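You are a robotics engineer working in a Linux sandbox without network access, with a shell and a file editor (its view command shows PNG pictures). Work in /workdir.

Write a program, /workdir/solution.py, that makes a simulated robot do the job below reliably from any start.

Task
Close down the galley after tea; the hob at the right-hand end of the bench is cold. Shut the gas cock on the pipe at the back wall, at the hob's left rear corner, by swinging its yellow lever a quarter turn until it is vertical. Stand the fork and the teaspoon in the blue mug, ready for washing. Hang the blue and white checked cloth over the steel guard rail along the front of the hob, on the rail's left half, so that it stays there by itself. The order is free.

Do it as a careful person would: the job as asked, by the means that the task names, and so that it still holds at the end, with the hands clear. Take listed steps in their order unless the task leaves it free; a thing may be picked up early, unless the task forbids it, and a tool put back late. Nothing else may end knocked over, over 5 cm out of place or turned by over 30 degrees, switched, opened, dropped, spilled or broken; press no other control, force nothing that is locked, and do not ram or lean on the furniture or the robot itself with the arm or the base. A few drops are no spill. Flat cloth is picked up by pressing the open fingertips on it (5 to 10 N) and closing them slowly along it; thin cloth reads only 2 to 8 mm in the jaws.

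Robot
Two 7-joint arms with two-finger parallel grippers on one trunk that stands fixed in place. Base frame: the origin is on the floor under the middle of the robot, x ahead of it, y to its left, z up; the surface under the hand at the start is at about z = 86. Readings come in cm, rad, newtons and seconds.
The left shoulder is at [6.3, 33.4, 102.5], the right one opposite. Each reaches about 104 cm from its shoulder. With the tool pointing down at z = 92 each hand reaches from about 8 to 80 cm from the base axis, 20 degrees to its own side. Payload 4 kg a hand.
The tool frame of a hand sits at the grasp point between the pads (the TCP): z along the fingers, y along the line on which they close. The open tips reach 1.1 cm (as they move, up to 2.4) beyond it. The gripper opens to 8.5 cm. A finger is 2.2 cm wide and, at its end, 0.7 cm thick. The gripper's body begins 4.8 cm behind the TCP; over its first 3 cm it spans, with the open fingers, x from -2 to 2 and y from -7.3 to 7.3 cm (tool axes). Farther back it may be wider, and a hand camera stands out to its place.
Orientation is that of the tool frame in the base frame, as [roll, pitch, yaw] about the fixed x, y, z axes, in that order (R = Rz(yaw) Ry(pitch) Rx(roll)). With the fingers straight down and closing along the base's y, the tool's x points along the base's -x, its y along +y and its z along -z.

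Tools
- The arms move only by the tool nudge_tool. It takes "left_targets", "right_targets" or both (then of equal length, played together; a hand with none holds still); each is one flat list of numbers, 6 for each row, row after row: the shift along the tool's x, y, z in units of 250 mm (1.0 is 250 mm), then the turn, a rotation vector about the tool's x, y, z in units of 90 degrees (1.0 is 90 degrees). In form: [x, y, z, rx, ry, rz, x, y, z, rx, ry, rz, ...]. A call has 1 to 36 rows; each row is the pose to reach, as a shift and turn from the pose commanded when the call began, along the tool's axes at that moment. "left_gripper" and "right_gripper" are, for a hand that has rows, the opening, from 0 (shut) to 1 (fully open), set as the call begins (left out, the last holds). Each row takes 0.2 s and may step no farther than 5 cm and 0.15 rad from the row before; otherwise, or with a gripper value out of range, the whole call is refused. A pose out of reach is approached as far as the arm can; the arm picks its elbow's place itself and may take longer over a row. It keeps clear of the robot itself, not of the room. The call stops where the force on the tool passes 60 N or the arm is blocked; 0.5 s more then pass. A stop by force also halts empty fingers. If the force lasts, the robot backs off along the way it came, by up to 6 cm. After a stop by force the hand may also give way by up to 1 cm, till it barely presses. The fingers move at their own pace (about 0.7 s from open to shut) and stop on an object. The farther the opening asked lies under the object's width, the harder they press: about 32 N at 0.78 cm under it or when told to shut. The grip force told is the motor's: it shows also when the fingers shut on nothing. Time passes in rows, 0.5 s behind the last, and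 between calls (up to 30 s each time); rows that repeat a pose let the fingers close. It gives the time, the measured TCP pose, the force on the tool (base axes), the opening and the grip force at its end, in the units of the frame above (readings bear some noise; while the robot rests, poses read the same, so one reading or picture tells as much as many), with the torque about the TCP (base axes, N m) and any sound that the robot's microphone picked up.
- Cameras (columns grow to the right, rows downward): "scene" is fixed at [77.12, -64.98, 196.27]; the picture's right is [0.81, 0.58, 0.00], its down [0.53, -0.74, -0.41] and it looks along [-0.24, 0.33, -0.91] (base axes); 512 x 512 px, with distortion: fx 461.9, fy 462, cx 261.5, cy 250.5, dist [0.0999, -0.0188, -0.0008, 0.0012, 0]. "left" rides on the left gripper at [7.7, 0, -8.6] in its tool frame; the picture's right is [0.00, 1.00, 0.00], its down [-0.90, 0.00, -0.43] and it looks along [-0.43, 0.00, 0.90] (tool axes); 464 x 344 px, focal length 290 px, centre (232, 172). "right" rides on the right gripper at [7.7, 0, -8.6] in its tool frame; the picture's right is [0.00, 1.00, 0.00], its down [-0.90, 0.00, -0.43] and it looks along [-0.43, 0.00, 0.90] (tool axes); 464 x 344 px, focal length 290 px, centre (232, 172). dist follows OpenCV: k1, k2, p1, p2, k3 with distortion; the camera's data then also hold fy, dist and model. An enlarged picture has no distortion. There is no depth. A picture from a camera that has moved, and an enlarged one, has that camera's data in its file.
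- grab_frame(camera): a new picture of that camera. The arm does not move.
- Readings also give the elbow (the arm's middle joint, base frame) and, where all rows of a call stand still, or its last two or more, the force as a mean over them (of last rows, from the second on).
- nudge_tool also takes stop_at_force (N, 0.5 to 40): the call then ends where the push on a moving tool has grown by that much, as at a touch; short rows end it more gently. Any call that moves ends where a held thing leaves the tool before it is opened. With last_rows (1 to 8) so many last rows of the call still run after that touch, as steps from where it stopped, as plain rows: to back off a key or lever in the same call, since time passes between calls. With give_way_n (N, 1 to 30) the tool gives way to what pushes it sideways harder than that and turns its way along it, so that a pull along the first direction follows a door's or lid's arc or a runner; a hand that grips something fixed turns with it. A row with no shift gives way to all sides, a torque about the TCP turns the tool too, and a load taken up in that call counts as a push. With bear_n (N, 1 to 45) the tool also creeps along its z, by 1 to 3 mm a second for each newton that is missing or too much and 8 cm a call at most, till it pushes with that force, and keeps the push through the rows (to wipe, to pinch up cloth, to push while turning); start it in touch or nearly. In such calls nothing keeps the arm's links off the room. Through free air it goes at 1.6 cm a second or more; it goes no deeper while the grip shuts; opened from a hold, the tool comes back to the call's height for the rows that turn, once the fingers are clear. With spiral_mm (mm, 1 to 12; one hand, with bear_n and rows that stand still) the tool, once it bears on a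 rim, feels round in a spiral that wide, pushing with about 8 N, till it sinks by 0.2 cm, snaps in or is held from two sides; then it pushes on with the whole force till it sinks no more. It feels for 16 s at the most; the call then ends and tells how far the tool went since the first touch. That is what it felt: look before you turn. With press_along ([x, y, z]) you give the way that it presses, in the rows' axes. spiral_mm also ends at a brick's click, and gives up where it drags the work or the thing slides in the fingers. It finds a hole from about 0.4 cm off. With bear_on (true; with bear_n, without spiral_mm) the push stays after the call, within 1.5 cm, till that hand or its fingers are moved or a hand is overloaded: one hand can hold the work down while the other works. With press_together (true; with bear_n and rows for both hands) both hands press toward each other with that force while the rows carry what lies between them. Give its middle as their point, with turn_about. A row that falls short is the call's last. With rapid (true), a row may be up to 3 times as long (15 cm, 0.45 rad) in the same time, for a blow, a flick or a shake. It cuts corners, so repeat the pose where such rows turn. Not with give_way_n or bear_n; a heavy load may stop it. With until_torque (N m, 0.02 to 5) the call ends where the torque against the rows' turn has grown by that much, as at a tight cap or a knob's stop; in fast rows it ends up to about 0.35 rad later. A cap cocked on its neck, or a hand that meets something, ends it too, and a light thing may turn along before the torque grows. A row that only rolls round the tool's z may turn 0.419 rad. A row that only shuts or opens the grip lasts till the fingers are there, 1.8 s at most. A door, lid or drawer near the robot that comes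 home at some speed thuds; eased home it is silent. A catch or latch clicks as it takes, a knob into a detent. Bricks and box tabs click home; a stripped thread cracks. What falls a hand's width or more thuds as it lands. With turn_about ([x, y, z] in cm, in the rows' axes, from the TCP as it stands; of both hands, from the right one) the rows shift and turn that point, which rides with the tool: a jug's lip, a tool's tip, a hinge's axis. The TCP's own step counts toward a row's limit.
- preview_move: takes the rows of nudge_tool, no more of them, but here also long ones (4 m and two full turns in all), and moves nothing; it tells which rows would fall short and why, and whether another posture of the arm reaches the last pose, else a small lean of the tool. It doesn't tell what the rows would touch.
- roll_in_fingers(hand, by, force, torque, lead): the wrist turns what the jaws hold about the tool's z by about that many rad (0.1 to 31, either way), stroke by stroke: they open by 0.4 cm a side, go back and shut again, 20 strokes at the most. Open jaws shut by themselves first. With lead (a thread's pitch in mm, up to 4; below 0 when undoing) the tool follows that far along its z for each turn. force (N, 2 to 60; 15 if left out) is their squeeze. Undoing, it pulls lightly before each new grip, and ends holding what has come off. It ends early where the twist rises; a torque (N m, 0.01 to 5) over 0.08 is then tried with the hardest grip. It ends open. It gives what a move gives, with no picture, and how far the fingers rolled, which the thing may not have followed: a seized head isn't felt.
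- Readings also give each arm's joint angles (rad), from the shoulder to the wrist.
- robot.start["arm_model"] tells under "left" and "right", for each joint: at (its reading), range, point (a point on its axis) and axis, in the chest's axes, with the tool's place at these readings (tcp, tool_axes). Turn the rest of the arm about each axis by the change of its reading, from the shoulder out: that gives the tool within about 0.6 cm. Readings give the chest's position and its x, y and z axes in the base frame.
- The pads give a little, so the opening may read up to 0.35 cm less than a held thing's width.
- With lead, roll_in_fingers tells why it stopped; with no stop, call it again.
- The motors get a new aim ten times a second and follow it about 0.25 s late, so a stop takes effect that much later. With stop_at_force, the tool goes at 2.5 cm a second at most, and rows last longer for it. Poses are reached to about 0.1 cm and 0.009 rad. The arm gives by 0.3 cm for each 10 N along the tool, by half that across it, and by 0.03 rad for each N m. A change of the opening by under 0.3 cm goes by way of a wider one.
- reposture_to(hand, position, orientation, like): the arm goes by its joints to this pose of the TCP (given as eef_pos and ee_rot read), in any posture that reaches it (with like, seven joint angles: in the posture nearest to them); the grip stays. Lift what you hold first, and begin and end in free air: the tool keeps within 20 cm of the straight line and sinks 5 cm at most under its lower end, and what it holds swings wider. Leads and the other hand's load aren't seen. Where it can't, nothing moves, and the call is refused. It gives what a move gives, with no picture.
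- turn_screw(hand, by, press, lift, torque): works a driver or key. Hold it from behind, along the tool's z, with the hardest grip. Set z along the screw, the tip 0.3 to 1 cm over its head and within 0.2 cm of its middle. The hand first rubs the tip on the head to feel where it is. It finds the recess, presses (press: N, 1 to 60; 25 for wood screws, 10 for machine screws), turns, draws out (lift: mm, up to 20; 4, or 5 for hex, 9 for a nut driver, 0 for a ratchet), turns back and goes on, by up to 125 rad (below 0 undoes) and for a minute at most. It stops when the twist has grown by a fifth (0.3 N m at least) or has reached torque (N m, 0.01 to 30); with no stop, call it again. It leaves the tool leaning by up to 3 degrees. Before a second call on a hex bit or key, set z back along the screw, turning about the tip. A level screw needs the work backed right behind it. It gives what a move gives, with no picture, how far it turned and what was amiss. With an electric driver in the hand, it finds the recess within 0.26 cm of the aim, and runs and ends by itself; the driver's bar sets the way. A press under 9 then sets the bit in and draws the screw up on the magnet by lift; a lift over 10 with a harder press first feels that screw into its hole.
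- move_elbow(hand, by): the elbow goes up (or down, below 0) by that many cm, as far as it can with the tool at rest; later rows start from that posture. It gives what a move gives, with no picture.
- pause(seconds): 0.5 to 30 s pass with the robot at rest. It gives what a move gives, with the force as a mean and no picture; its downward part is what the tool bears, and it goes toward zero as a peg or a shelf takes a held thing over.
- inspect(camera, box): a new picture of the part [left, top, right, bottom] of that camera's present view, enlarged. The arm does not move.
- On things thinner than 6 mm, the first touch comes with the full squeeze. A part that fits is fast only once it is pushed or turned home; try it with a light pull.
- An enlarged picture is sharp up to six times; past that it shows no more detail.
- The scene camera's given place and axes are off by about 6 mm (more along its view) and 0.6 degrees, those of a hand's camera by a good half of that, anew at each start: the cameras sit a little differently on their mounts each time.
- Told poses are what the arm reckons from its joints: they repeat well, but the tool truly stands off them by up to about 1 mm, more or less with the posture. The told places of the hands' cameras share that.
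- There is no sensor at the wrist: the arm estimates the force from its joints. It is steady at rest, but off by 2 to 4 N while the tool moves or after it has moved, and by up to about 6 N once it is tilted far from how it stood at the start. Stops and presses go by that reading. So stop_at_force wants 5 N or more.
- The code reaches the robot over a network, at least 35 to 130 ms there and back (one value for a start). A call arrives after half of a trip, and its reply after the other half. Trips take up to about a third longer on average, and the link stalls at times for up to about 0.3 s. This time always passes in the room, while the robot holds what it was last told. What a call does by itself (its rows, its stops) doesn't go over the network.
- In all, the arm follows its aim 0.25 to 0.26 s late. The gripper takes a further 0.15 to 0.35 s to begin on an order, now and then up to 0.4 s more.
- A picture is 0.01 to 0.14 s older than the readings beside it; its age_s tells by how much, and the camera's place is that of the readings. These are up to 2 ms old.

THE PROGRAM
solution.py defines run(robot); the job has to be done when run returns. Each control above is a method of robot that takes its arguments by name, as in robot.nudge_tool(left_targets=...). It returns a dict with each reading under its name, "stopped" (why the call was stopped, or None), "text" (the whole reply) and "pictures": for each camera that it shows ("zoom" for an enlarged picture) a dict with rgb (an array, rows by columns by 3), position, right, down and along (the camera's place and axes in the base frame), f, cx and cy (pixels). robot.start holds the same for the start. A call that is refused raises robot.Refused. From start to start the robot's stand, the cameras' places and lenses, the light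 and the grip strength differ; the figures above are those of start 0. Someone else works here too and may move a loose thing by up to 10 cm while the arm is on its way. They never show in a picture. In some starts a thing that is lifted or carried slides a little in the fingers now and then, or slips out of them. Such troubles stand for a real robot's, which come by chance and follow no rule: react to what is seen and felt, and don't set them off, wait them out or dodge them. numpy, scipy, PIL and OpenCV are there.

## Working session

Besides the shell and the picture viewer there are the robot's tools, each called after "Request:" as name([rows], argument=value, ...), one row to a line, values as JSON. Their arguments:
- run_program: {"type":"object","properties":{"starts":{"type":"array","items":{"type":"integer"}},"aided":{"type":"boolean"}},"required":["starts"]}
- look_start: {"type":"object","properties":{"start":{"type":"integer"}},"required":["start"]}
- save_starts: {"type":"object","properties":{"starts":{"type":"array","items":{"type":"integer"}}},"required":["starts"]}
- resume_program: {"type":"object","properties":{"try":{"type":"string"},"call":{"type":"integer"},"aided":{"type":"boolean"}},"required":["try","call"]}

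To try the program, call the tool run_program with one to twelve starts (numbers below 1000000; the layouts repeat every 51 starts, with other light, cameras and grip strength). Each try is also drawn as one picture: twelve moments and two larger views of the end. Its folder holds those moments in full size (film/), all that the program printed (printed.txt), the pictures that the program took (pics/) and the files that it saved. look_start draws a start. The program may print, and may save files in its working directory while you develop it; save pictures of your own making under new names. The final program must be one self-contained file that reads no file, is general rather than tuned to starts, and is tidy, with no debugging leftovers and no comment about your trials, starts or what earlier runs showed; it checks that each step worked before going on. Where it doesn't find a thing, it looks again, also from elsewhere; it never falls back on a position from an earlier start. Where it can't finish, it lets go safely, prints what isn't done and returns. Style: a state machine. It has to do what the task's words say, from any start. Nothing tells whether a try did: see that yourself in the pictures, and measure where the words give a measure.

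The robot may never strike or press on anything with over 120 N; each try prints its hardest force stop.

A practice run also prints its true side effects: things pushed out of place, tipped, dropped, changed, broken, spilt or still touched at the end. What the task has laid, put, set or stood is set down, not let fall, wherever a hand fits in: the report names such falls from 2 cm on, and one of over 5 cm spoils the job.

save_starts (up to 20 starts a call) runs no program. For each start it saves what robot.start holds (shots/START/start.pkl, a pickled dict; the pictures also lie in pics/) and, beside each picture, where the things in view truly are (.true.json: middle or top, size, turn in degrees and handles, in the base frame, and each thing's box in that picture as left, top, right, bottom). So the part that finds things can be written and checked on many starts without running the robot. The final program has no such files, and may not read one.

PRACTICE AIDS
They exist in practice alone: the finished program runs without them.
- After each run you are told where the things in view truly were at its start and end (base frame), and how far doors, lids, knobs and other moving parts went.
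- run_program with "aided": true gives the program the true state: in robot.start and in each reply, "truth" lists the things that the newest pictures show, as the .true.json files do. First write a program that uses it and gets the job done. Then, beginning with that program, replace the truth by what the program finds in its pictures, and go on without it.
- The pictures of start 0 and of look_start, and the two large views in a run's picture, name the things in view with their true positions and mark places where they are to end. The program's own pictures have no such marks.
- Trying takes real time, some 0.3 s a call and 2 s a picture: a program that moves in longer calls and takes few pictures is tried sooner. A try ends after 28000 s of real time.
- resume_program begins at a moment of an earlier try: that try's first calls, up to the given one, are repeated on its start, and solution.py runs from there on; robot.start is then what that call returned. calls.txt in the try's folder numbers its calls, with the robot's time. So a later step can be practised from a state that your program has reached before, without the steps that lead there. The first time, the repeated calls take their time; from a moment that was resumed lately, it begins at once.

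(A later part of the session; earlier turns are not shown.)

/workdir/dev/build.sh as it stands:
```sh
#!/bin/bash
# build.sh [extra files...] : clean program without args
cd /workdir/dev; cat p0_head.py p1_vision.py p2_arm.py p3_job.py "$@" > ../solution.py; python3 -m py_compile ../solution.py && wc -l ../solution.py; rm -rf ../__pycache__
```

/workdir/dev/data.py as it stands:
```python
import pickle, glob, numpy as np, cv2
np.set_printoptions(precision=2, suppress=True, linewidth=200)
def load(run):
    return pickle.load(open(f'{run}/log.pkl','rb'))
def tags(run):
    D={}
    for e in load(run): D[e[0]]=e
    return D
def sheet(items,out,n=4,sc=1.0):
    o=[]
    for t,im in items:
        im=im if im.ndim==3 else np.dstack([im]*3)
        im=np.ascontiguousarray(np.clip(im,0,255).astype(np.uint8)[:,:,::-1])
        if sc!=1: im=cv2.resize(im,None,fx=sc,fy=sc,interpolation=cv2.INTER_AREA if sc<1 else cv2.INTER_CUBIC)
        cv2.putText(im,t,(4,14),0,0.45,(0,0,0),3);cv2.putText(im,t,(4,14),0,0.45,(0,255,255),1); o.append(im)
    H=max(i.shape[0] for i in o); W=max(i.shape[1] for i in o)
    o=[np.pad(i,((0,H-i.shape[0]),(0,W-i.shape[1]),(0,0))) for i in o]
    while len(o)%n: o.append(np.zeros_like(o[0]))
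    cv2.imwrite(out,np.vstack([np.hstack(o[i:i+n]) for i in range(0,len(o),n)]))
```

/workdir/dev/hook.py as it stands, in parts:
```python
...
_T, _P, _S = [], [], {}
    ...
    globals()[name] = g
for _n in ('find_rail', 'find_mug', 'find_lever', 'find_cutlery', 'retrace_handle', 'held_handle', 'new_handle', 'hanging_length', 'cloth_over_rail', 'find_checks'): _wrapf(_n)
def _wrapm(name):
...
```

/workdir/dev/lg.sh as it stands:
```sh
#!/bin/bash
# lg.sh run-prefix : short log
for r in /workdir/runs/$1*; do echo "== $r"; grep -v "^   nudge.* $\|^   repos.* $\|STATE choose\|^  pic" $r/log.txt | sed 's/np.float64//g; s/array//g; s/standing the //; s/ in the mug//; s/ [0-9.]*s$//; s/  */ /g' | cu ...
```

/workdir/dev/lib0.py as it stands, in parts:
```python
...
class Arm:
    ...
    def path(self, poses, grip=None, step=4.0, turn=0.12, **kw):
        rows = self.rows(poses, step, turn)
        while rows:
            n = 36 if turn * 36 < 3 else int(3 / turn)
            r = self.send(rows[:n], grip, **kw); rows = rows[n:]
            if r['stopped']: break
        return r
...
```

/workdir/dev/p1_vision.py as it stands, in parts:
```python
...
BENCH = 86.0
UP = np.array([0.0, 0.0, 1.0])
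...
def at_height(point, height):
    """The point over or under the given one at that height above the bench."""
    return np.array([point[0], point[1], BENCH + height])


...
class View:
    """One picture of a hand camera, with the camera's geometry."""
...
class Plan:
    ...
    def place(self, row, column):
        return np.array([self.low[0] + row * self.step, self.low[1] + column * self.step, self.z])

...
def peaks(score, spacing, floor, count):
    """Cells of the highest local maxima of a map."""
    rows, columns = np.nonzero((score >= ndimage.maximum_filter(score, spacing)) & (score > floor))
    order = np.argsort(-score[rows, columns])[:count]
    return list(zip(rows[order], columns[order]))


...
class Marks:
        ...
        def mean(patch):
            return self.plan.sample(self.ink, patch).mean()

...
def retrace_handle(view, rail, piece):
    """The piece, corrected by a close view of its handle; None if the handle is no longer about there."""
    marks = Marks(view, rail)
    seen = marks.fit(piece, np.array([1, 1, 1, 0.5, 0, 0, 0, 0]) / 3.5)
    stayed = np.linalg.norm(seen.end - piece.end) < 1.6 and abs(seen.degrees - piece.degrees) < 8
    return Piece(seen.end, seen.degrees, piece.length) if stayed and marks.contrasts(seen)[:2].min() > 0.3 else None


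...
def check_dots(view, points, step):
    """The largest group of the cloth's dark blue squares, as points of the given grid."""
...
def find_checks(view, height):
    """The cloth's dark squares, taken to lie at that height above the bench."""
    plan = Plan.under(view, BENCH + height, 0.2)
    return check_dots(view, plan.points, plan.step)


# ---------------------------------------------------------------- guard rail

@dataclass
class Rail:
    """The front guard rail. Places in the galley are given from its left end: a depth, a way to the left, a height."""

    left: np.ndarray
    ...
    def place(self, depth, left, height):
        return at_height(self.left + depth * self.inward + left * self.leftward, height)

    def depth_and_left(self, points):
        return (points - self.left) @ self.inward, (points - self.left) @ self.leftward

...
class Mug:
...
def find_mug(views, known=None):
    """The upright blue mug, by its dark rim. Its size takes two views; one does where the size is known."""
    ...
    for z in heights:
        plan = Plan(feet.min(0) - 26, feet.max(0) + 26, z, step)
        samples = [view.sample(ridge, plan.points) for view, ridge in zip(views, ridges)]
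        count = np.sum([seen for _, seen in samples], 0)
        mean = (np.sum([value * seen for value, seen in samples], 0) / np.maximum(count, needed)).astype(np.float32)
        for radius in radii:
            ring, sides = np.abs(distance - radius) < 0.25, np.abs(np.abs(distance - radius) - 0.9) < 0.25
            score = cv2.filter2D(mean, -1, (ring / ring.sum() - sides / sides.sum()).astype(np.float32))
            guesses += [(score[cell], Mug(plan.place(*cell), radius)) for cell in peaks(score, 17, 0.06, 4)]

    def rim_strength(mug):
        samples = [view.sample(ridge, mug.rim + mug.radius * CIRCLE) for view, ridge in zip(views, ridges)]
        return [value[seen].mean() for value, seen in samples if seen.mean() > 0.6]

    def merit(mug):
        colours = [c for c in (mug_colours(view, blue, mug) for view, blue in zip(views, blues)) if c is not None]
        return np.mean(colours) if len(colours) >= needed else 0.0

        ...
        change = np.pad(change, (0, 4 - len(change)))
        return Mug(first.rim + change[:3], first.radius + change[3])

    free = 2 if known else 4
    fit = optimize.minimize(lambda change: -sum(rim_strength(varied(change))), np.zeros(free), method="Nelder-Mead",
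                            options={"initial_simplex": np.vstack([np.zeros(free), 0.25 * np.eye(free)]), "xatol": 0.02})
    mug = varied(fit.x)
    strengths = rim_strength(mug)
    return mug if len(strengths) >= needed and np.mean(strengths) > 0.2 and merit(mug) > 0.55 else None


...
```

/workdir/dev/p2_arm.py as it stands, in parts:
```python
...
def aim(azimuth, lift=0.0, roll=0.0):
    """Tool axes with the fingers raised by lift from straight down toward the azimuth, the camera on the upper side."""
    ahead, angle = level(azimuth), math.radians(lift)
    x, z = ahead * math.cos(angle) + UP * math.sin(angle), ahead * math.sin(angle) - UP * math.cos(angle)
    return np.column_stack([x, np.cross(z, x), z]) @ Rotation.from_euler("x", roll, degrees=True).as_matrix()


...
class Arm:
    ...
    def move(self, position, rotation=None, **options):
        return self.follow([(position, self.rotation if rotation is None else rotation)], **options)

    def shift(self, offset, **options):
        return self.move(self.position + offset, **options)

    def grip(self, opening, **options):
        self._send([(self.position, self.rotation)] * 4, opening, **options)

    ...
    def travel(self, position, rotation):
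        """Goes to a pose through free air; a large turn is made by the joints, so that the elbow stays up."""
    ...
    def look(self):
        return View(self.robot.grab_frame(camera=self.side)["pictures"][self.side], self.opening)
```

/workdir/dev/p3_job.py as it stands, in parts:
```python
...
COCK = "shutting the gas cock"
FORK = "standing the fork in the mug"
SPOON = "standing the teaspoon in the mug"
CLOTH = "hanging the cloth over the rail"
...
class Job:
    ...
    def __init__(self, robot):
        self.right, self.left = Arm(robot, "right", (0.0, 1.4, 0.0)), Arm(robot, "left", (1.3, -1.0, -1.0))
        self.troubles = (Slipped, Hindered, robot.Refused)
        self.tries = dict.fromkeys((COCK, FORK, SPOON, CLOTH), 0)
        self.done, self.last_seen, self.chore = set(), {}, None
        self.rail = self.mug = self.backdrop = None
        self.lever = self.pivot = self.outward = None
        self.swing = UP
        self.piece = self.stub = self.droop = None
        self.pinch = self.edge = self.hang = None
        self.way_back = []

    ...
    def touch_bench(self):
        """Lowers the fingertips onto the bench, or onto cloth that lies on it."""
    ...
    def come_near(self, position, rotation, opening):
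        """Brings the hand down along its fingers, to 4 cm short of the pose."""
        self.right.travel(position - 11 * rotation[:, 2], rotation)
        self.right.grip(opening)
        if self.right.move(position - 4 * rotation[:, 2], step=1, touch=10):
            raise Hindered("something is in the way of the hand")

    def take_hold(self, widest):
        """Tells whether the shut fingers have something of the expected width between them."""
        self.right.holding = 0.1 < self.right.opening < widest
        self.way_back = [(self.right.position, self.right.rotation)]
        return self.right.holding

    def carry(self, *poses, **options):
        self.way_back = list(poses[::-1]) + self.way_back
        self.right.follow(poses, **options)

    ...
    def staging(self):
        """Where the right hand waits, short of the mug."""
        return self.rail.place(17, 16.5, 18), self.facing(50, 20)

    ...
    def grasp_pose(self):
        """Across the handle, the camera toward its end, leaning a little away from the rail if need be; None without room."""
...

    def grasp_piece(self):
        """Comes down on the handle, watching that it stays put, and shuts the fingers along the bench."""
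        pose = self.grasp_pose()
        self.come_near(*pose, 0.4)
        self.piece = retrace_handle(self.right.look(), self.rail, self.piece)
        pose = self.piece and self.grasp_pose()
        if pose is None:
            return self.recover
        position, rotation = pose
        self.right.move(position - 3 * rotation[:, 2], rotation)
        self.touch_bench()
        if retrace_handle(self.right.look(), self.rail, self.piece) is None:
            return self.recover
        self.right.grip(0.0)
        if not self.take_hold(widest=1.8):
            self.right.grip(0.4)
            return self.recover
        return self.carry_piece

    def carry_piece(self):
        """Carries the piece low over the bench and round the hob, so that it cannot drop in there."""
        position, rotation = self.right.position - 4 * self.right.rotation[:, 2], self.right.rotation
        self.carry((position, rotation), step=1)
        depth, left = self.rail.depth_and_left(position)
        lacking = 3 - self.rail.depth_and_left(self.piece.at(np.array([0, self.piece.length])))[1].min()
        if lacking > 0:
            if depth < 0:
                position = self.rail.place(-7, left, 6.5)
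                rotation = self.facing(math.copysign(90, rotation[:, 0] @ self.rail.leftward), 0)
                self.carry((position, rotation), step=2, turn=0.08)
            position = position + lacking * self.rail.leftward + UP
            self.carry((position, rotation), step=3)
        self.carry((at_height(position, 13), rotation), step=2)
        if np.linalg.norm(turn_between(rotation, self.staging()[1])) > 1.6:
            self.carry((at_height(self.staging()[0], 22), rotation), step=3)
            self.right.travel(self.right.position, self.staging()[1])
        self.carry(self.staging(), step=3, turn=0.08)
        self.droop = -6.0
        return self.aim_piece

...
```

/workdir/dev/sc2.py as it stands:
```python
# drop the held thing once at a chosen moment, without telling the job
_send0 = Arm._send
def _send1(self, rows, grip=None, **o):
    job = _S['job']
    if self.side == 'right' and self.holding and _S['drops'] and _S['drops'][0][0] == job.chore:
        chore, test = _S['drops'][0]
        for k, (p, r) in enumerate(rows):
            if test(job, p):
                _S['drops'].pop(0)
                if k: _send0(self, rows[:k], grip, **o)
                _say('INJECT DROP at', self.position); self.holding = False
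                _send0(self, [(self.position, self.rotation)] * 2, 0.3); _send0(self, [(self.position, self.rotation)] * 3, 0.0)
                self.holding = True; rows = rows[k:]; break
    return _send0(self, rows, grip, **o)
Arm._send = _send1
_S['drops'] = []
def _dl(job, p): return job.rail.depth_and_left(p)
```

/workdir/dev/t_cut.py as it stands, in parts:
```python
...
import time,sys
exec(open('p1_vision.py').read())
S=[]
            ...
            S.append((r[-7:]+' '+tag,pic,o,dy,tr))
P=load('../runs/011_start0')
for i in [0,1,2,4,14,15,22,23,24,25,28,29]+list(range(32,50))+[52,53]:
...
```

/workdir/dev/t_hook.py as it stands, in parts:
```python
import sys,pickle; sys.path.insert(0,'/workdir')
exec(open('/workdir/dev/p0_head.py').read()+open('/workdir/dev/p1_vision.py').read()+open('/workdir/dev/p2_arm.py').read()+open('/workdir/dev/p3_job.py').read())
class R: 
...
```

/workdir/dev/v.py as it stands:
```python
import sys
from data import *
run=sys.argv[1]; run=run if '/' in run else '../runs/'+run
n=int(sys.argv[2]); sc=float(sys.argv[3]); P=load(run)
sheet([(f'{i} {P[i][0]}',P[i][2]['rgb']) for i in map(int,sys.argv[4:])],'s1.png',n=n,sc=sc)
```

Request:
run_program(starts=[24,23], aided=true)

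```text
start 24: the program ran to its end; ended at 186 s after 87 calls; force stops 0; side effects: spoon is still touched; picture: runs/017_start24/film.png
truly, at the start (base frame, cm): gas cock middle [94.4, -44.8, 105.0], turned to 90.0 degrees (shut 0.0, open 90.0); fork middle [63.0, -20.0, 87.1], turned -90.0 degrees; mug blue top [84.0, -24.0, 86.4], turned -90.0 degrees; teaspoon middle [31.0, -45.0, 86.7], turned -90.0 degrees; dish cloth middle [40.0, -17.9, 86.2], its own corners [[28.4, -5.9, 86.3], [28.2, -29.6, 86.1], [51.9, -29.3, 86.1], [51.9, -7.0, 86.1]], 97% lying open; cereal bowl middle [62.0, 3.5, 89.4], turned -90.0 degrees
truly, at the end (base frame, cm): gas cock middle [94.4, -44.8, 105.0], turned to 90.0 degrees (shut 0.0, open 90.0); fork middle [63.0, -20.0, 87.1], turned -90.0 degrees; teaspoon middle [55.6, -23.6, 116.5], turned -121.0 degrees; dish cloth middle [52.9, -27.1, 100.6], its own corners [[52.9, -30.1, 93.3], [50.6, -28.3, 113.1], [48.8, -25.4, 97.3], [55.8, -26.7, 86.1]], 15% lying open; spray bottle trigger middle [91.7, -0.6, 108.5], turned to -0.0 degrees (shut 0.0, open 20.0); flask cup middle [94.0, 7.0, 109.2], turned -90.0 degrees; funnel middle [81.5, 7.0, 92.2], turned -90.0 degrees; lid middle [94.0, 16.5, 107.0], turned -90.0 degrees; vacuum flask middle [94.0, 7.0, 98.6], turned -90.0 degrees; spray bottle middle [93.0, -4.0, 99.5], turned -70.0 degrees; cereal bowl middle [62.0, 3.5, 89.4], turned -90.0 degrees; water pump switch middle [96.4, -15.3, 121.2], turned to 40.0 degrees (shut 0.0, open 40.0); water bottle middle [94.0, 16.5, 96.6], turned -90.0 degrees; dial middle [94.0, -14.5, 90.8], turned to 0.0 degrees (shut 0.0, open 355.0); galley light switch middle [96.4, -24.7, 122.8], turned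 to 0.0 degrees (shut 0.0, open 40.0); kitchen timer middle [94.0, -14.5, 87.7], turned -90.0 degrees
truly, parts that move: gas cock turns from 0 (shut) to 90 (open) degrees: 90 at the start, 90 to 90 on the way, 90 at the end; kitchen scale tare button slides from 0 (shut) to 2 (open) mm: -0 at the start, -0 to -0 on the way, -0 at the end; dial turns from 0 (shut) to 355 (open) degrees: 0 at the start, 0 to 0 on the way, 0 at the end; spray bottle trigger turns from 0 (shut) to 20 (open) degrees: -0 at the start, -0 to -0 on the way, -0 at the end; water pump switch turns from 0 (shut) to 40 (open) degrees: 40 at the start, 40 to 40 on the way, 40 at the end; galley light switch turns from 0 (shut) to 40 (open) degrees: 0 at the start, 0 to 0 on the way, 0 at the end
Trouble while standing the teaspoon in the mug: the thing slipped out of the fingers
Done: shutting the gas cock
Done: standing the fork in the mug
Not done: standing the teaspoon in the mug
Done: hanging the cloth over the rail

start 23: the program ran to its end; ended at 149 s after 71 calls; force stops 0; side effects: none; picture: runs/017_start23/film.png
truly, at the start (base frame, cm): gas cock middle [94.4, -39.8, 105.0], turned to 90.0 degrees (shut 0.0, open 90.0); fork middle [63.0, -15.0, 87.1], turned -90.0 degrees; mug blue top [84.0, -19.0, 86.4], turned -90.0 degrees; teaspoon middle [31.0, -40.0, 86.7], turned -90.0 degrees; dish cloth middle [40.0, -12.9, 86.2], its own corners [[28.4, -0.9, 86.3], [28.2, -24.6, 86.1], [51.9, -24.3, 86.1], [51.9, -2.0, 86.1]], 97% lying open; cereal bowl middle [62.0, 8.5, 89.4], turned -90.0 degrees; kitchen scale tare button middle [54.4, 26.5, 87.9], slid to -0.0 (shut 0.0, open 0.2)
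truly, at the end (base frame, cm): gas cock middle [94.4, -39.8, 105.0], turned to 90.0 degrees (shut 0.0, open 90.0); fork middle [63.0, -15.0, 87.1], turned -90.0 degrees; mug blue top [84.0, -19.0, 86.4], turned -90.0 degrees; teaspoon middle [85.6, -17.8, 91.9], turned -146.0 degrees; dish cloth middle [64.8, -15.6, 87.9], its own corners [[66.7, -8.0, 86.1], [61.8, -21.2, 86.6], [61.4, -17.4, 87.3], [66.9, -19.2, 86.1]], 26% lying open; cereal bowl middle [62.0, 8.5, 89.4], turned -90.0 degrees; kitchen scale middle [63.0, 32.0, 86.9], turned -90.0 degrees; galley light switch middle [96.4, -19.7, 122.8], turned to 0.0 degrees (shut 0.0, open 40.0); water pump switch middle [96.4, -10.3, 121.2], turned to 40.0 degrees (shut 0.0, open 40.0); lid middle [94.0, 21.5, 107.0], turned -90.0 degrees; flask cup middle [94.0, 12.0, 109.2], turned -90.0 degrees; enamel mug middle [84.0, -20.5, 90.0], turned -90.0 degrees; funnel middle [81.5, 12.0, 92.2], turned -90.0 degrees; spray bottle trigger middle [91.7, 4.4, 108.5], turned to -0.0 degrees (shut 0.0, open 20.0); measuring jug middle [43.0, 43.5, 93.2], turned -90.0 degrees; plastic cup middle [80.0, 43.5, 91.0], turned -90.0 degrees
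truly, parts that move: gas cock turns from 0 (shut) to 90 (open) degrees: 90 at the start, 90 to 90 on the way, 90 at the end; kitchen scale tare button slides from 0 (shut) to 2 (open) mm: -0 at the start, -0 to -0 on the way, -0 at the end; dial turns from 0 (shut) to 355 (open) degrees: 0 at the start, 0 to 0 on the way, 0 at the end; spray bottle trigger turns from 0 (shut) to 20 (open) degrees: -0 at the start, -0 to -0 on the way, -0 at the end; water pump switch turns from 0 (shut) to 40 (open) degrees: 40 at the start, 40 to 40 on the way, 40 at the end; galley light switch turns from 0 (shut) to 40 (open) degrees: 0 at the start, 0 to 0 on the way, 0 at the end
Trouble while standing the teaspoon in the mug: the thing slipped out of the fingers
Done: shutting the gas cock
Done: standing the fork in the mug
Done: standing the teaspoon in the mug
Done: hanging the cloth over the rail
```

```bash
cd /workdir; dev/lg.sh 017 | head -120
```

```text
== /workdir/runs/017_start23
STATE find_piece t 22.6 call 2 teaspoon
 find_cutlery [(([ 30.83, -33.74]), 270, (13.9))]
STATE hover_over_piece t 36.4 call 6 
 find_cutlery [(([ 30.76, -33.43]), 270, (14.0))]
STATE grasp_piece t 39.0 call 8 
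 retrace_handle (([ 30.73, -33.41]), (270.0))
 nudge r [30.59, -36.82, 88.39] o 3.39 F [0.3, -0.8, -0.1] el 144.31 {'stop_at_force': 7} stopped in row 10 (right hand): TOUCH
 retrace_handle (([ 30.7 , -33.36]), (271.0))
STATE carry_piece t 52.2 call 16 
INJECT DROP at [ 45.67 -16.18 102. ]
STATE recover t 63.5 call 24 
STATE find_piece t 65.7 call 26 teaspoon
 find_cutlery []
 find_cutlery []
 find_cutlery [(([ 47.63, -11.13]), 244, (13.7))]
STATE hover_over_piece t 86.1 call 34 
 find_cutlery [(([ 47.7, -11.4]), 246, (13.9))]
STATE grasp_piece t 90.4 call 36 
 retrace_handle (([ 47.82, -11.28]), (246.8))
 nudge r [46.53, -14.3, 88.37] o 3.43 F [-0.7, -2.1, 0.9] el 139.21 {'stop_at_force': 7} stopped in row 11 (right hand): TOUCH
 retrace_handle (([ 47.83, -11.16]), (247.3))
STATE carry_piece t 108.3 call 44 
STATE aim_piece t 113.2 call 47 
 find_mug Mug(rim=([ 84.15, -19.28, 93.5 ]), radius=(4.42))
 find_mug None
STATE aim_piece t 118.8 call 52 
 find_mug Mug(rim=([ 84.13, -19.25, 93.5 ]), radius=(4.42))
 find_mug Mug(rim=([ 84.15, -19.26, 93.5 ]), radius=(4.42))
 held_handle (-5.0, 3.400000000000002)
STATE stand_piece t 126.5 call 58 
 find_mug Mug(rim=([ 84.13, -19.25, 93.5 ]), radius=(4.42))
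STATE check_piece t 136.5 call 64 
 new_handle 0.24862900376319885
 find_cutlery []
STATE finish t 147.1 call 70 
== /workdir/runs/017_start24
STATE find_piece t 27.5 call 2 teaspoon
 find_cutlery [(([ 30.95, -38.57]), 271, (13.6))]
STATE hover_over_piece t 41.3 call 6 
 find_cutlery [(([ 31.17, -38.35]), 270, (14.3))]
STATE grasp_piece t 44.2 call 8 
 retrace_handle (([ 31.21, -38.2 ]), (270.0))
 nudge r [31.04, -41.88, 88.53] o 3.46 F [-1.2, -0.4, 0.2] el 144.2 {'stop_at_force': 7} stopped in row 9 (right hand): TOUCH
 retrace_handle (([ 31.11, -38.27]), (271.3))
STATE carry_piece t 57.9 call 16 
INJECT DROP at [ 31.26 -22.81 95.33]
STATE recover t 67.3 call 23 
STATE find_piece t 69.9 call 25 teaspoon
 find_cutlery [(([ 30.98, -20.71]), 269, (10.9))]
 find_cutlery []
 find_cutlery [(([ 31.25, -17.5 ]), 266, (13.7))]
STATE hover_over_piece t 88.8 call 33 
 find_cutlery [(([ 31.15, -17.48]), 269, (14.3))]
STATE grasp_piece t 94.0 call 35 
 retrace_handle (([ 31.25, -17.41]), (268.3))
 nudge r [31.18, -21.05, 88.56] o 3.38 F [0.1, -0.1, -0.8] el 143.8 {'stop_at_force': 7} stopped in row 10 (right hand): TOUCH
 retrace_handle (([ 31.26, -17.36]), (268.3))
STATE carry_piece t 108.5 call 43 
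STATE aim_piece t 114.3 call 46 
 find_mug None
 find_mug None
 find_mug None
 find_mug None
 find_mug None
 find_mug None
STATE put_down t 134.3 call 59 
 nudge r [31.15, -20.96, 88.89] o 0.22 F [0.2, 0.5, 2.3] el 143.81 {'stop_at_force': 7} stopped in row 9 (right hand): TOUCH
STATE recover t 142.7 call 62 
STATE find_piece t 145.9 call 64 teaspoon
 find_mug None
 find_mug None
 find_mug None
 find_mug None
STATE not_found t 166.2 call 75 
STATE find_piece t 166.2 call 75 teaspoon
 find_mug None
 find_mug None
 find_mug None
 find_mug None
STATE not_found t 184.3 call 86 
STATE finish t 184.3 call 86 
```

```bash
cd /workdir; awk '/STATE put_down/,/t 166.2/' runs/017_start24/log.txt | cut -c1-170 | head -22; cd dev; python3 v.py 017_start24 4 0.8 4 7 8 9 10 11 12 16
```

```text
STATE put_down t 134.3 call 59 
   nudge r [31.14, -21.08, 92.54] o 0.22 F [0.2, 1.2, -0.3] el 144.31  
   nudge r [31.15, -20.96, 88.89] o 0.22 F [0.2, 0.5, 2.3] el 143.81 {'stop_at_force': 7} stopped in row 9 (right hand): TOUCH
   nudge r [31.12, -21.08, 88.82] o 3.35 F [0.3, 0.6, -1.0] el 143.81  
STATE recover t 142.7 call 62 
   nudge r [31.15, -21.06, 93.86] o 3.38 F [0.0, -0.3, -1.0] el 144.42  
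   nudge r [31.06, -21.07, 109.96] o 3.38 F [0.0, -0.5, -2.4] el 144.4  
STATE choose t 145.9 call 64 
STATE find_piece t 145.9 call 64 standing the teaspoon in the mug
   repos r [55.28, -20.06, 103.92] o 3.38 F [0.5, 0.1, -2.0] el 142.49  
   nudge l [53.21, 3.43, 116.31] o 8.53 F [1.6, -1.9, -0.2] el 144.51  
  pic 16 left
   nudge l [70.25, 8.6, 117.62] o 8.53 F [0.6, -2.9, -0.9] el 136.9  
  pic 17 left
     find_mug None 0.3s
   nudge l [61.97, -1.95, 113.57] o 8.53 F [-0.1, -0.4, -0.8] el 142.39  
  pic 18 left
     find_mug None 0.4s
   nudge l [46.38, -5.02, 116.4] o 8.53 F [0.5, -1.4, -0.3] el 137.01  
  pic 19 left
     find_mug None 0.3s
   repos l [73.67, 1.58, 113.21] o 8.53 F [1.6, -2.6, -2.1] el 133.39  
```

View /workdir/dev/s1.png

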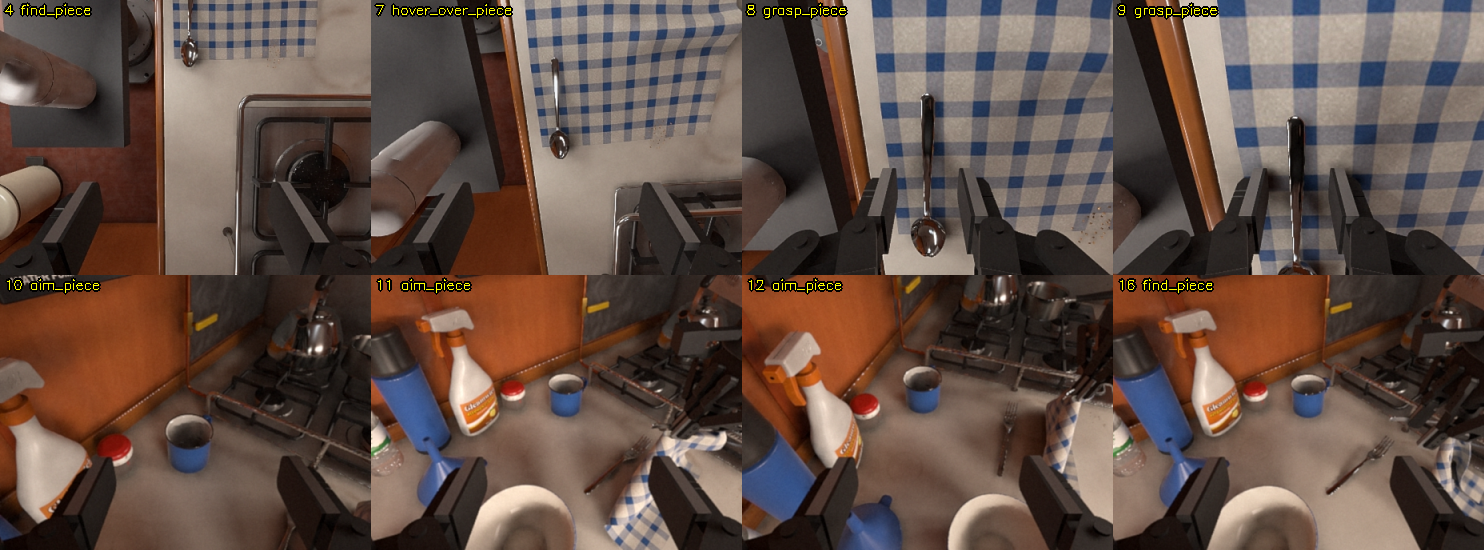

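View /workdir/runs/017_start24/film/11_186s.png

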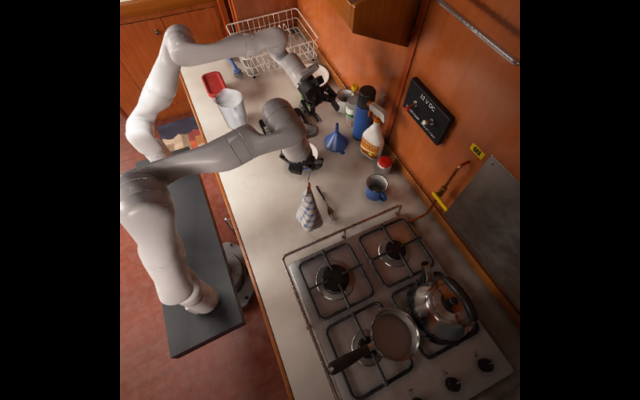

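```bash
cd /workdir/dev; cat > t_mug2.py <<'EOF'
from data import *
import sys
src=open('p1_vision.py').read().replace('''    return mug if len(strengths) >= needed and np.mean(strengths) > 0.2 and merit(mug) > 0.55 else None''','''    return mug, np.array(strengths), merit(mug)''')
exec(src)
P=load('../runs/017_start24'); V=lambda i:View(P[i][2],P[i][3])
print(find_mug([V(10)],Mug(np.array([84.3,-24.2,93.5]),4.42)))
for ii in ((11,12),(11,12,13),(12,13,14),(16,17),(16,17,18)): print(ii,find_mug([V(i) for i in ii]))
P=load('../runs/011_start0'); L=[i for i,p in enumerate(P) if p[1]=='left']; print(L)
print(find_mug([V(i) for i in L[:2]]))
for i in L[2:8]: print(find_mug([V(i)],Mug(np.array([84.3,-24.2,93.5]),4.42)))
# sharpness and noise of all saved start pictures
EOF
python3 t_mug2.py; python3 - <<'EOF'
import sys; sys.path.insert(0,'/workdir/dev')
from data import *
rows=[]
for s in range(40):
    st=pickle.load(open(f'/workdir/shots/{s}/start.pkl','rb')); r=[s]
    for c in ('left','right'):
        im=np.asarray(st['pictures'][c]['rgb'],np.float32); g=im.mean(2)
        G=lambda s_: np.percentile(np.hypot(*np.gradient(cv2.GaussianBlur(g,(0,0),s_))),99.5)
        r+=[G(0.5)/G(2.5), np.median(np.abs(g-cv2.medianBlur(g,5))), np.percentile(g,90)]
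    rows.append(r)
R=np.array(rows)
for k,n in ((1,'left'),(4,'right')):
    o=np.argsort(R[:,k]); print(n,'sharp',[(int(R[i,0]),round(R[i,k],2)) for i in list(o[:8])+list(o[-2:])])
    o=np.argsort(-R[:,k+1]); print(n,'noise',[(int(R[i,0]),round(R[i,k+1],2)) for i in list(o[:6])+list(o[-2:])])
    o=np.argsort(R[:,k+2]); print(n,'bright',[(int(R[i,0]),round(R[i,k+2])) for i in list(o[:5])+list(o[-5:])])
EOF
```

```text
(Mug(rim=array([ 84.12, -25.  ,  93.5 ]), radius=np.float64(4.42)), array([0.16], dtype=float32), np.float64(1.0))
(11, 12) (Mug(rim=array([ 84.71, -25.49,  93.28]), radius=np.float64(4.64058515130322)), array([0.19, 0.18], dtype=float32), np.float64(0.9772727272727273))
(11, 12, 13) (Mug(rim=array([ 84.17, -24.93,  93.74]), radius=np.float64(4.5163937136528425)), array([0.19, 0.17, 0.15], dtype=float32), np.float64(1.0))
(12, 13, 14) (Mug(rim=array([80.69,  3.61, 96.79]), radius=np.float64(3.3314399059675086)), array([0.04, 0.26], dtype=float32), np.float64(0.439520202020202))
(16, 17) (Mug(rim=array([ 84.26, -24.95,  93.82]), radius=np.float64(4.4699226013975935)), array([0.21, 0.16], dtype=float32), np.float64(0.9924242424242424))
(16, 17, 18) (Mug(rim=array([ 84.19, -24.93,  93.77]), radius=np.float64(4.453954316310625)), array([0.21, 0.16, 0.16], dtype=float32), np.float64(1.0))
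[11, 12, 13, 18, 19, 20, 21, 51]
(Mug(rim=array([ 84.62, -24.59,  93.26]), radius=np.float64(4.477511885826829)), array([0.3, 0.3], dtype=float32), np.float64(1.0))
(Mug(rim=array([ 84.25, -24.17,  93.5 ]), radius=np.float64(4.42)), array([0.4], dtype=float32), np.float64(1.0))
(Mug(rim=array([ 84.29, -24.18,  93.5 ]), radius=np.float64(4.42)), array([0.39], dtype=float32), np.float64(1.0))
(Mug(rim=array([ 84.29, -24.16,  93.5 ]), radius=np.float64(4.42)), array([0.42], dtype=float32), np.float64(1.0))
(Mug(rim=array([ 84.27, -24.15,  93.5 ]), radius=np.float64(4.42)), array([0.41], dtype=float32), np.float64(1.0))
(Mug(rim=array([ 84.3, -24.2,  93.5]), radius=np.float64(4.42)), array([0.39], dtype=float32), np.float64(1.0))
(Mug(rim=array([ 17.68, -68.41,  93.5 ]), radius=np.float64(4.42)), array([0.31], dtype=float32), np.float64(0.2734848484848485))
left sharp [(19, np.float64(2.29)), (29, np.float64(2.35)), (20, np.float64(2.52)), (34, np.float64(2.53)), (7, np.float64(2.56)), (35, np.float64(2.61)), (24, np.float64(2.63)), (6, np.float64(2.66)), (3, np.float64(3.85)), (1, np.float64(3.91))]
left noise [(31, np.float64(1.67)), (9, np.float64(1.67)), (36, np.float64(1.67)), (37, np.float64(1.67)), (17, np.float64(1.33)), (2, np.float64(1.33)), (14, np.float64(0.67)), (19, np.float64(0.33))]
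left bright [(0, 137), (31, 143), (25, 144), (21, 145), (32, 145), (37, 216), (12, 227), (33, 228), (2, 231), (34, 244)]
right sharp [(14, np.float64(2.38)), (20, np.float64(2.41)), (6, np.float64(2.46)), (30, np.float64(2.62)), (2, np.float64(2.63)), (9, np.float64(2.65)), (12, np.float64(2.91)), (33, np.float64(3.01)), (29, np.float64(4.27)), (4, np.float64(4.31))]
right noise [(5, np.float64(2.0)), (23, np.float64(2.0)), (38, np.float64(2.0)), (19, np.float64(1.67)), (26, np.float64(1.67)), (31, np.float64(1.67)), (30, np.float64(0.67)), (9, np.float64(0.33))]
right bright [(18, 158), (4, 162), (29, 165), (14, 169), (31, 169), (2, 210), (33, 215), (12, 225), (25, 243), (9, 243)]
```

```bash
cd /workdir; python3 - <<'EOF'
p='dev/p1_vision.py'; s=open(p).read()
s=s.replace("np.mean(strengths) > 0.2 and merit(mug) > 0.55","np.mean(strengths) > 0.08 and merit(mug) > 0.6")
s=s.replace("for cell in peaks(score, 17, 0.06, 4)]","for cell in peaks(score, 17, 0.03, 4)]")
open(p,'w').write(s)
p='dev/p3_job.py'; s=open(p).read()
a=s.index('    def grasp_piece(self):'); b=s.index('        depth, left = self.rail.depth_and_left(position)\n        lacking')
s=s[:a]+'''    def grasp_piece(self):
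        """Comes down on the handle, watching that it stays put, and shuts the fingers along the bench, or just clear of cloth."""
        self.come_near(*self.grasp_pose(), 0.4)
        view = self.right.look()
        self.piece = retrace_handle(view, self.rail, self.piece)
        pose = self.piece and self.grasp_pose()
        if pose is None:
            return self.recover
        position, rotation = pose
        checks = [dot for dot in find_checks(view, 0.3) if np.linalg.norm(dot - at_height(position, 0)) < 6]
        self.right.move(position - 3 * rotation[:, 2], rotation)
        self.touch_bench()
        if checks:
            self.right.shift(self.cloth_gap * UP)
        if retrace_handle(self.right.look(), self.rail, self.piece) is None:
            return self.recover
        self.right.grip(0.0)
        if not self.take_hold(widest=1.8):
            self.cloth_gap -= 0.1 * bool(checks)
            self.right.grip(0.4)
            return self.recover
        self.carry((self.right.position - 4 * rotation[:, 2], rotation), step=1)
        if checks and not checks_stay(checks, self.right.look()):
            self.cloth_gap += 0.15
            return self.put_down
        return self.carry_piece

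    def carry_piece(self):
        """Carries the piece low over the bench and round the hob, so that it cannot drop in there."""
        position, rotation = self.right.position, self.right.rotation
'''+s[b:]
s=s.replace("        self.piece = self.stub = self.droop = None\n","        self.piece = self.stub = self.droop = None\n        self.cloth_gap = 0.35\n")
open(p,'w').write(s)
p='dev/p1_vision.py'; s=open(p).read()
s=s.replace('''    return check_dots(view, plan.points, plan.step)

''','''    return check_dots(view, plan.points, plan.step)


def checks_stay(dots, view):
    """Tells whether these dark squares still lie where they did."""
    now = find_checks(view, dots[0][2] - BENCH)
    return len(now) > 0 and np.median(spatial.distance_matrix(dots, now).min(1)) < 0.6

''')
open(p,'w').write(s)
p='dev/hook.py'; s=open(p).read()
s=s.replace("'cloth_over_rail', 'find_checks')","'cloth_over_rail', 'find_checks', 'checks_stay')")
open(p,'w').write(s)
EOF
cat > dev/sc2a.py <<'EOF'
def _FIRST(self):
    self.left.travel(np.array([45, 28, BENCH + 32]), aim(0, 20))
    self.done = {COCK, FORK, CLOTH}
    _S['drops'] = [(SPOON, lambda j, p: p[2] > BENCH + 9), (SPOON, lambda j, p: _dl(j, p)[0] > -3), (SPOON, lambda j, p: _dl(j, p)[0] > 4), (SPOON, lambda j, p: _dl(j, p)[0] > 12)]
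    self.right.travel(*self.staging()); self.last_seen[SPOON] = self.rail.place(-7, -8, 0)
    return self.choose
EOF
dev/build.sh hook.py sc_base.py sc2.py sc2a.py
```

```text
1381 ../solution.py
```

Request:
run_program(starts=[24,29], aided=true)

```text
start 24: the program ran to its end; ended at 346 s after 178 calls; force stops 0; side effects: none; picture: runs/018_start24/film.png
truly, at the start (base frame, cm): gas cock middle [94.4, -44.8, 105.0], turned to 90.0 degrees (shut 0.0, open 90.0); fork middle [63.0, -20.0, 87.1], turned -90.0 degrees; mug blue top [84.0, -24.0, 86.4], turned -90.0 degrees; teaspoon middle [31.0, -45.0, 86.7], turned -90.0 degrees; dish cloth middle [40.0, -17.9, 86.2], its own corners [[28.4, -5.9, 86.3], [28.2, -29.6, 86.1], [51.9, -29.3, 86.1], [51.9, -7.0, 86.1]], 97% lying open; cereal bowl middle [62.0, 3.5, 89.4], turned -90.0 degrees
truly, at the end (base frame, cm): gas cock middle [94.4, -44.8, 105.0], turned to 90.0 degrees (shut 0.0, open 90.0); fork middle [63.0, -20.0, 87.1], turned -90.0 degrees; teaspoon middle [86.1, -23.9, 92.0], turned -146.0 degrees; dish cloth middle [40.6, -17.7, 86.1], its own corners [[29.2, -5.6, 86.3], [28.5, -29.1, 86.1], [52.0, -29.9, 86.1], [52.6, -6.2, 86.1]], 100% lying open; cereal bowl middle [62.0, 3.5, 89.4], turned -90.0 degrees; kitchen scale middle [63.0, 27.0, 86.9], turned -90.0 degrees; lid middle [94.0, 16.5, 107.0], turned -90.0 degrees; flask cup middle [94.0, 7.0, 109.2], turned -90.0 degrees; funnel middle [81.5, 7.0, 92.2], turned -90.0 degrees; spray bottle trigger middle [91.7, -0.6, 108.5], turned to -0.0 degrees (shut 0.0, open 20.0); measuring jug middle [43.0, 38.5, 93.2], turned -90.0 degrees; plastic cup middle [80.0, 38.5, 91.0], turned -90.0 degrees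; water bottle middle [94.0, 16.5, 96.6], turned -90.0 degrees; vacuum flask middle [94.0, 7.0, 98.6], turned -90.0 degrees; milk pan middle [52.5, -73.2, 95.7], turned 180.0 degrees; spray bottle middle [93.0, -4.0, 99.5], turned -70.0 degrees
truly, parts that move: gas cock turns from 0 (shut) to 90 (open) degrees: 90 at the start, 90 to 90 on the way, 90 at the end; kitchen scale tare button slides from 0 (shut) to 2 (open) mm: -0 at the start, -0 to -0 on the way, -0 at the end; dial turns from 0 (shut) to 355 (open) degrees: 0 at the start, 0 to 0 on the way, 0 at the end; spray bottle trigger turns from 0 (shut) to 20 (open) degrees: -0 at the start, -0 to -0 on the way, -0 at the end; water pump switch turns from 0 (shut) to 40 (open) degrees: 40 at the start, 40 to 40 on the way, 40 at the end; galley light switch turns from 0 (shut) to 40 (open) degrees: 0 at the start, 0 to 0 on the way, 0 at the end
Trouble while standing the teaspoon in the mug: the thing slipped out of the fingers
Trouble while standing the teaspoon in the mug: the thing slipped out of the fingers
Trouble while standing the teaspoon in the mug: the thing slipped out of the fingers
Trouble while standing the teaspoon in the mug: the thing slipped out of the fingers
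Done: shutting the gas cock
Done: standing the fork in the mug
Not done: standing the teaspoon in the mug
Done: hanging the cloth over the rail

start 29: the program ran to its end; ended at 312 s after 145 calls; force stops 0; side effects: none; picture: runs/018_start29/film.png
truly, at the start (base frame, cm): gas cock middle [94.4, -39.8, 105.0], turned to 90.0 degrees (shut 0.0, open 90.0); fork middle [63.0, -15.0, 87.1], turned -90.0 degrees; mug blue top [84.0, -19.0, 86.4], turned -90.0 degrees; teaspoon middle [31.0, -40.0, 86.7], turned -90.0 degrees; dish cloth middle [40.0, -12.9, 86.2], its own corners [[28.4, -0.9, 86.3], [28.2, -24.6, 86.1], [51.9, -24.3, 86.1], [51.9, -2.0, 86.1]], 97% lying open; cereal bowl middle [62.0, 8.5, 89.4], turned -90.0 degrees; kitchen scale tare button middle [54.4, 26.5, 87.9], slid to -0.0 (shut 0.0, open 0.2)
truly, at the end (base frame, cm): gas cock middle [94.4, -39.8, 105.0], turned to 90.0 degrees (shut 0.0, open 90.0); fork middle [63.0, -15.0, 87.1], turned -90.0 degrees; mug blue top [84.0, -19.0, 86.4], turned -90.0 degrees; teaspoon middle [37.6, -17.6, 87.0], turned -65.0 degrees; dish cloth middle [40.5, -13.7, 86.2], its own corners [[26.8, -4.2, 86.3], [35.1, -26.4, 86.1], [52.5, -24.7, 86.1], [50.5, -0.8, 86.1]], 91% lying open; kitchen scale tare button middle [54.4, 26.5, 87.9], slid to -0.0 (shut 0.0, open 0.2); cereal bowl middle [62.0, 8.5, 89.4], turned -90.0 degrees; kitchen scale middle [63.0, 32.0, 86.9], turned -90.0 degrees; lid middle [94.0, 21.5, 107.0], turned -90.0 degrees; water pump switch middle [96.4, -10.3, 121.2], turned to 40.0 degrees (shut 0.0, open 40.0); flask cup middle [94.0, 12.0, 109.2], turned -90.0 degrees; galley light switch middle [96.4, -19.7, 122.8], turned to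 0.0 degrees (shut 0.0, open 40.0); funnel middle [81.5, 12.0, 92.2], turned -90.0 degrees; spray bottle trigger middle [91.7, 4.4, 108.5], turned to -0.0 degrees (shut 0.0, open 20.0); enamel mug middle [84.0, -20.5, 90.0], turned -90.0 degrees; measuring jug middle [43.0, 43.5, 93.2], turned -90.0 degrees
truly, parts that move: gas cock turns from 0 (shut) to 90 (open) degrees: 90 at the start, 90 to 90 on the way, 90 at the end; kitchen scale tare button slides from 0 (shut) to 2 (open) mm: -0 at the start, -0 to -0 on the way, -0 at the end; dial turns from 0 (shut) to 355 (open) degrees: 0 at the start, 0 to 0 on the way, 0 at the end; spray bottle trigger turns from 0 (shut) to 20 (open) degrees: -0 at the start, -0 to -0 on the way, -0 at the end; water pump switch turns from 0 (shut) to 40 (open) degrees: 40 at the start, 40 to 40 on the way, 40 at the end; galley light switch turns from 0 (shut) to 40 (open) degrees: 0 at the start, 0 to 0 on the way, 0 at the end
Trouble while standing the teaspoon in the mug: the thing slipped out of the fingers
Trouble while standing the teaspoon in the mug: the thing slipped out of the fingers
Trouble while standing the teaspoon in the mug: the thing slipped out of the fingers
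Done: shutting the gas cock
Done: standing the fork in the mug
Not done: standing the teaspoon in the mug
Done: hanging the cloth over the rail
```

```bash
cd /workdir; dev/lg.sh 018 | grep -v "retrace\|find_checks\|STATE hover\|STATE recover" | head -120; for r in runs/018*; do grep -B2 "STATE carry_piece" $r/log.txt | grep -o " o [0-9.]*" | tr '\n' ' '; done
```

```text
== /workdir/runs/018_start24
STATE find_piece t 27.5 call 2 teaspoon
 find_cutlery [(([ 30.96, -38.51]), 271, (13.7))]
 find_cutlery [(([ 31.09, -38.37]), 270, (14.2))]
STATE grasp_piece t 44.5 call 8 
 nudge r [31.05, -41.88, 88.51] o 3.46 F [-0.8, 0.6, 1.4] el 144.2 {'stop_at_force': 7} stopped in row 9 (right hand): TOUCH
STATE carry_piece t 60.2 call 17 
INJECT DROP at [ 31.26 -22.83 93.5 ]
STATE find_piece t 70.1 call 24 teaspoon
 find_cutlery [(([ 31.11, -20.44]), 268, (11.4))]
 find_cutlery []
 find_cutlery [(([ 31.32, -18.07]), 266, (13.6))]
 find_cutlery [(([ 31.24, -17.83]), 269, (14.3))]
STATE grasp_piece t 94.3 call 34 
 nudge r [31.24, -21.55, 88.55] o 3.38 F [0.7, -0.7, -0.4] el 143.8 {'stop_at_force': 7} stopped in row 10 (right hand): TOUCH
 checks_stay True
STATE carry_piece t 110.4 call 45 
INJECT DROP at [ 33.64 -21.4 99.5 ]
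STATE find_piece t 120.9 call 52 teaspoon
 find_cutlery [(([ 31.97, -16.71]), 268, (13.8))]
 find_cutlery [(([ 32.02, -16.63]), 269, (14.3))]
STATE grasp_piece t 135.4 call 58 
 nudge r [32.02, -20.21, 88.51] o 3.46 F [-0.4, 0.2, 0.0] el 143.61 {'stop_at_force': 7} stopped in row 10 (right hand): TOUCH
 checks_stay True
STATE carry_piece t 151.5 call 69 
INJECT DROP at [ 41.32 -20.15 101. ]
STATE find_piece t 161.8 call 76 teaspoon
 find_cutlery [(([ 41.84, -17.59]), 249, (11.8))]
 find_cutlery [(([ 42.76, -15.21]), 249, (13.9))]
 find_cutlery [(([ 42.57, -15.53]), 250, (13.5)), (([ 63.71, -16.52]), 268, (14.0))]
STATE grasp_piece t 186.6 call 84 
 nudge r [41.52, -18.58, 88.54] o 3.38 F [0.4, -0.5, 1.7] el 141.39 {'stop_at_force': 7} stopped in row 10 (right hand): TOUCH
 checks_stay True
STATE carry_piece t 202.4 call 95 
INJECT DROP at [ 49.38 -19.43 101.86]
STATE find_piece t 212.2 call 102 teaspoon
 find_cutlery [(([ 52.4 , -13.46]), 245, (14.4))]
 find_cutlery [(([ 63.48, -11.87]), 269, (18.9)), (([ 52.49, -13. ]), 245, (14.9))]
STATE grasp_piece t 226.6 call 108 
 nudge r [50.7, -16.97, 88.55] o 3.46 F [-0.9, -1.3, 0.5] el 138.19 {'stop_at_force': 7} stopped in row 10 (right hand): TOUCH
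 checks_stay False
STATE put_down t 242.5 call 119 
 nudge r [50.75, -16.96, 88.68] o 0.83 F [0.3, 0.5, 0.0] el 138.19 {'stop_at_force': 7} stopped in row 9 (right hand): TOUCH
STATE find_piece t 251.3 call 124 teaspoon
 find_cutlery [(([ 53. , -13.99]), 242, (14.2))]
 find_cutlery [(([ 63.52, -12.63]), 269, (18.2)), (([ 53.13, -13.67]), 242, (14.4))]
STATE grasp_piece t 264.3 call 130 
 nudge r [51.44, -16.65, 88.54] o 3.38 F [-0.6, -0.5, -0.7] el 137.88 {'stop_at_force': 7} stopped in row 10 (right hand): TOUCH
 checks_stay True
STATE carry_piece t 280.6 call 141 
STATE aim_piece t 283.8 call 143 
 find_mug Mug(rim=([ 84.23, -24.96, 93.5 ]), radius=(4.42))
 find_mug Mug(rim=([ 84.25, -25.01, 93.5 ]), radius=(4.42))
 held_handle (11.0, 2.4000000000000012)
STATE stand_piece t 291.4 call 149 
 find_mug Mug(rim=([ 84.23, -25.02, 93.5 ]), radius=(4.42))
STATE check_piece t 301.3 call 155 
 new_handle 0.2339829057455063
 find_cutlery [(([ 63.13, -13.19]), 269, (14.9))]
STATE find_piece t 312.3 call 161 teaspoon
 find_cutlery [(([ 63.16, -10.35]), 270, (19.4))]
 find_cutlery [(([ 63.31, -10.43]), 269, (19.8))]
 find_cutlery [(([ 63.39, -10.49]), 269, (20.1))]
 find_cutlery []
 find_cutlery []
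 find_cutlery []
 find_cutlery []
STATE not_found t 342.9 call 177 
STATE finish t 342.9 call 177 
== /workdir/runs/018_start29
STATE find_piece t 22.7 call 2 teaspoon
 find_cutlery [(([ 31.1 , -33.74]), 271, (13.7))]
 find_cutlery [(([ 31.13, -33.34]), 270, (13.7))]
STATE grasp_piece t 39.6 call 8 
 nudge r [30.97, -36.12, 88.44] o 3.48 F [-0.9, -1.6, 1.8] el 144.31 {'stop_at_force': 7} stopped in row 10 (right hand): TOUCH
STATE carry_piece t 54.9 call 17 
INJECT DROP at [ 31.26 -17.77 93.5 ]
STATE find_piece t 64.6 call 24 teaspoon
 find_cutlery [(([ 31.46, -15.62]), 274, (12.6))]
 find_cutlery [(([ 31.44, -13.65]), 273, (14.2))]
STATE grasp_piece t 73.2 call 30 
 nudge r [31.61, -17.28, 88.43] o 3.4 F [0.1, -1.1, 2.6] el 143.1 {'stop_at_force': 7} stopped in row 10 (right hand): TOUCH
 checks_stay True
STATE carry_piece t 90.3 call 41 
INJECT DROP at [ 33.76 -17.08 99.45]
STATE find_piece t 101.1 call 48 teaspoon
 find_cutlery [(([ 34.91, -11.84]), 256, (13.6))]
 find_cutlery [(([ 34.98, -11.63]), 256, (13.7))]
STATE grasp_piece t 114.7 call 54 
 nudge r [34.3, -14.4, 88.44] o 3.4 F [0.5, 0.5, 2.5] el 142.6 {'stop_at_force': 7} stopped in row 10 (right hand): TOUCH
STATE find_piece t 135.2 call 66 teaspoon
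 find_cutlery [(([ 34.07, -11.6 ]), 265, (13.7))]
 find_cutlery [(([ 34.17, -11.48]), 266, (13.8))]
STATE grasp_piece t 150.7 call 72 
 nudge r [34.0, -14.58, 88.45] o 3.4 F [0.6, -2.6, 3.2] el 142.69 {'stop_at_force': 7} stopped in row 10 (right hand): TOUCH
 checks_stay False
STATE put_down t 166.6 call 83 
 nudge r [34.04, -14.51, 88.93] o 0.28 F [0.9, -0.2, 0.5] el 142.79 {'stop_at_force': 7} stopped in row 9 (right hand): TOUCH
STATE find_piece t 175.4 call 88 teaspoon
 find_cutlery [(([ 34.49, -11.74]), 274, (13.6))]
 find_cutlery [(([ 34.53, -11.38]), 275, (14.3))]
STATE grasp_piece t 191.5 call 94 
 nudge r [34.92, -15.19, 88.42] o 3.4 F [-0.4, -1.2, 1.1] el 142.61 {'stop_at_force': 7} stopped in row 10 (right hand): TOUCH
 checks_stay False
STATE put_down t 208.4 call 105 
 nudge r [34.96, -15.16, 88.75] o 0.28 F [0.6, -3.0, 2.8] el 142.6 {'stop_at_force': 7} stopped in row 9 (right hand): TOUCH
STATE find_piece t 217.2 call 110 teaspoon
 find_cutlery [(([ 34.77, -11.83]), 284, (13.6))]
 find_cutlery [(([ 34.96, -11.53]), 284, (13.9))]
STATE grasp_piece t 233.4 call 116 
 nudge r [35.78, -14.63, 88.44] o 3.48 F [0.2, -2.3, 1.7] el 142.3 {'stop_at_force': 7} stopped in row 10 (right hand): TOUCH
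 nudge r [35.76, -14.63, 90.5] o 0.0 F [0.5, -1.7, 0.7] el 142.79 stopped in row 3 (right hand): the held thing left the tool
STATE find_piece t 252.7 call 128 teaspoon
 find_cutlery []
 find_cutlery []
 find_cutlery []
 find_cutlery [(([63.05, -5.86]), 270, (19.2))]
 find_cutlery [(([62.86, -5.6 ]), 270, (19.6))]
 find_cutlery []
 find_cutlery [(([63.34, -5.88]), 270, (19.0))]
 o 0.83  o 0.83  o 0.84  o 0.84 
```

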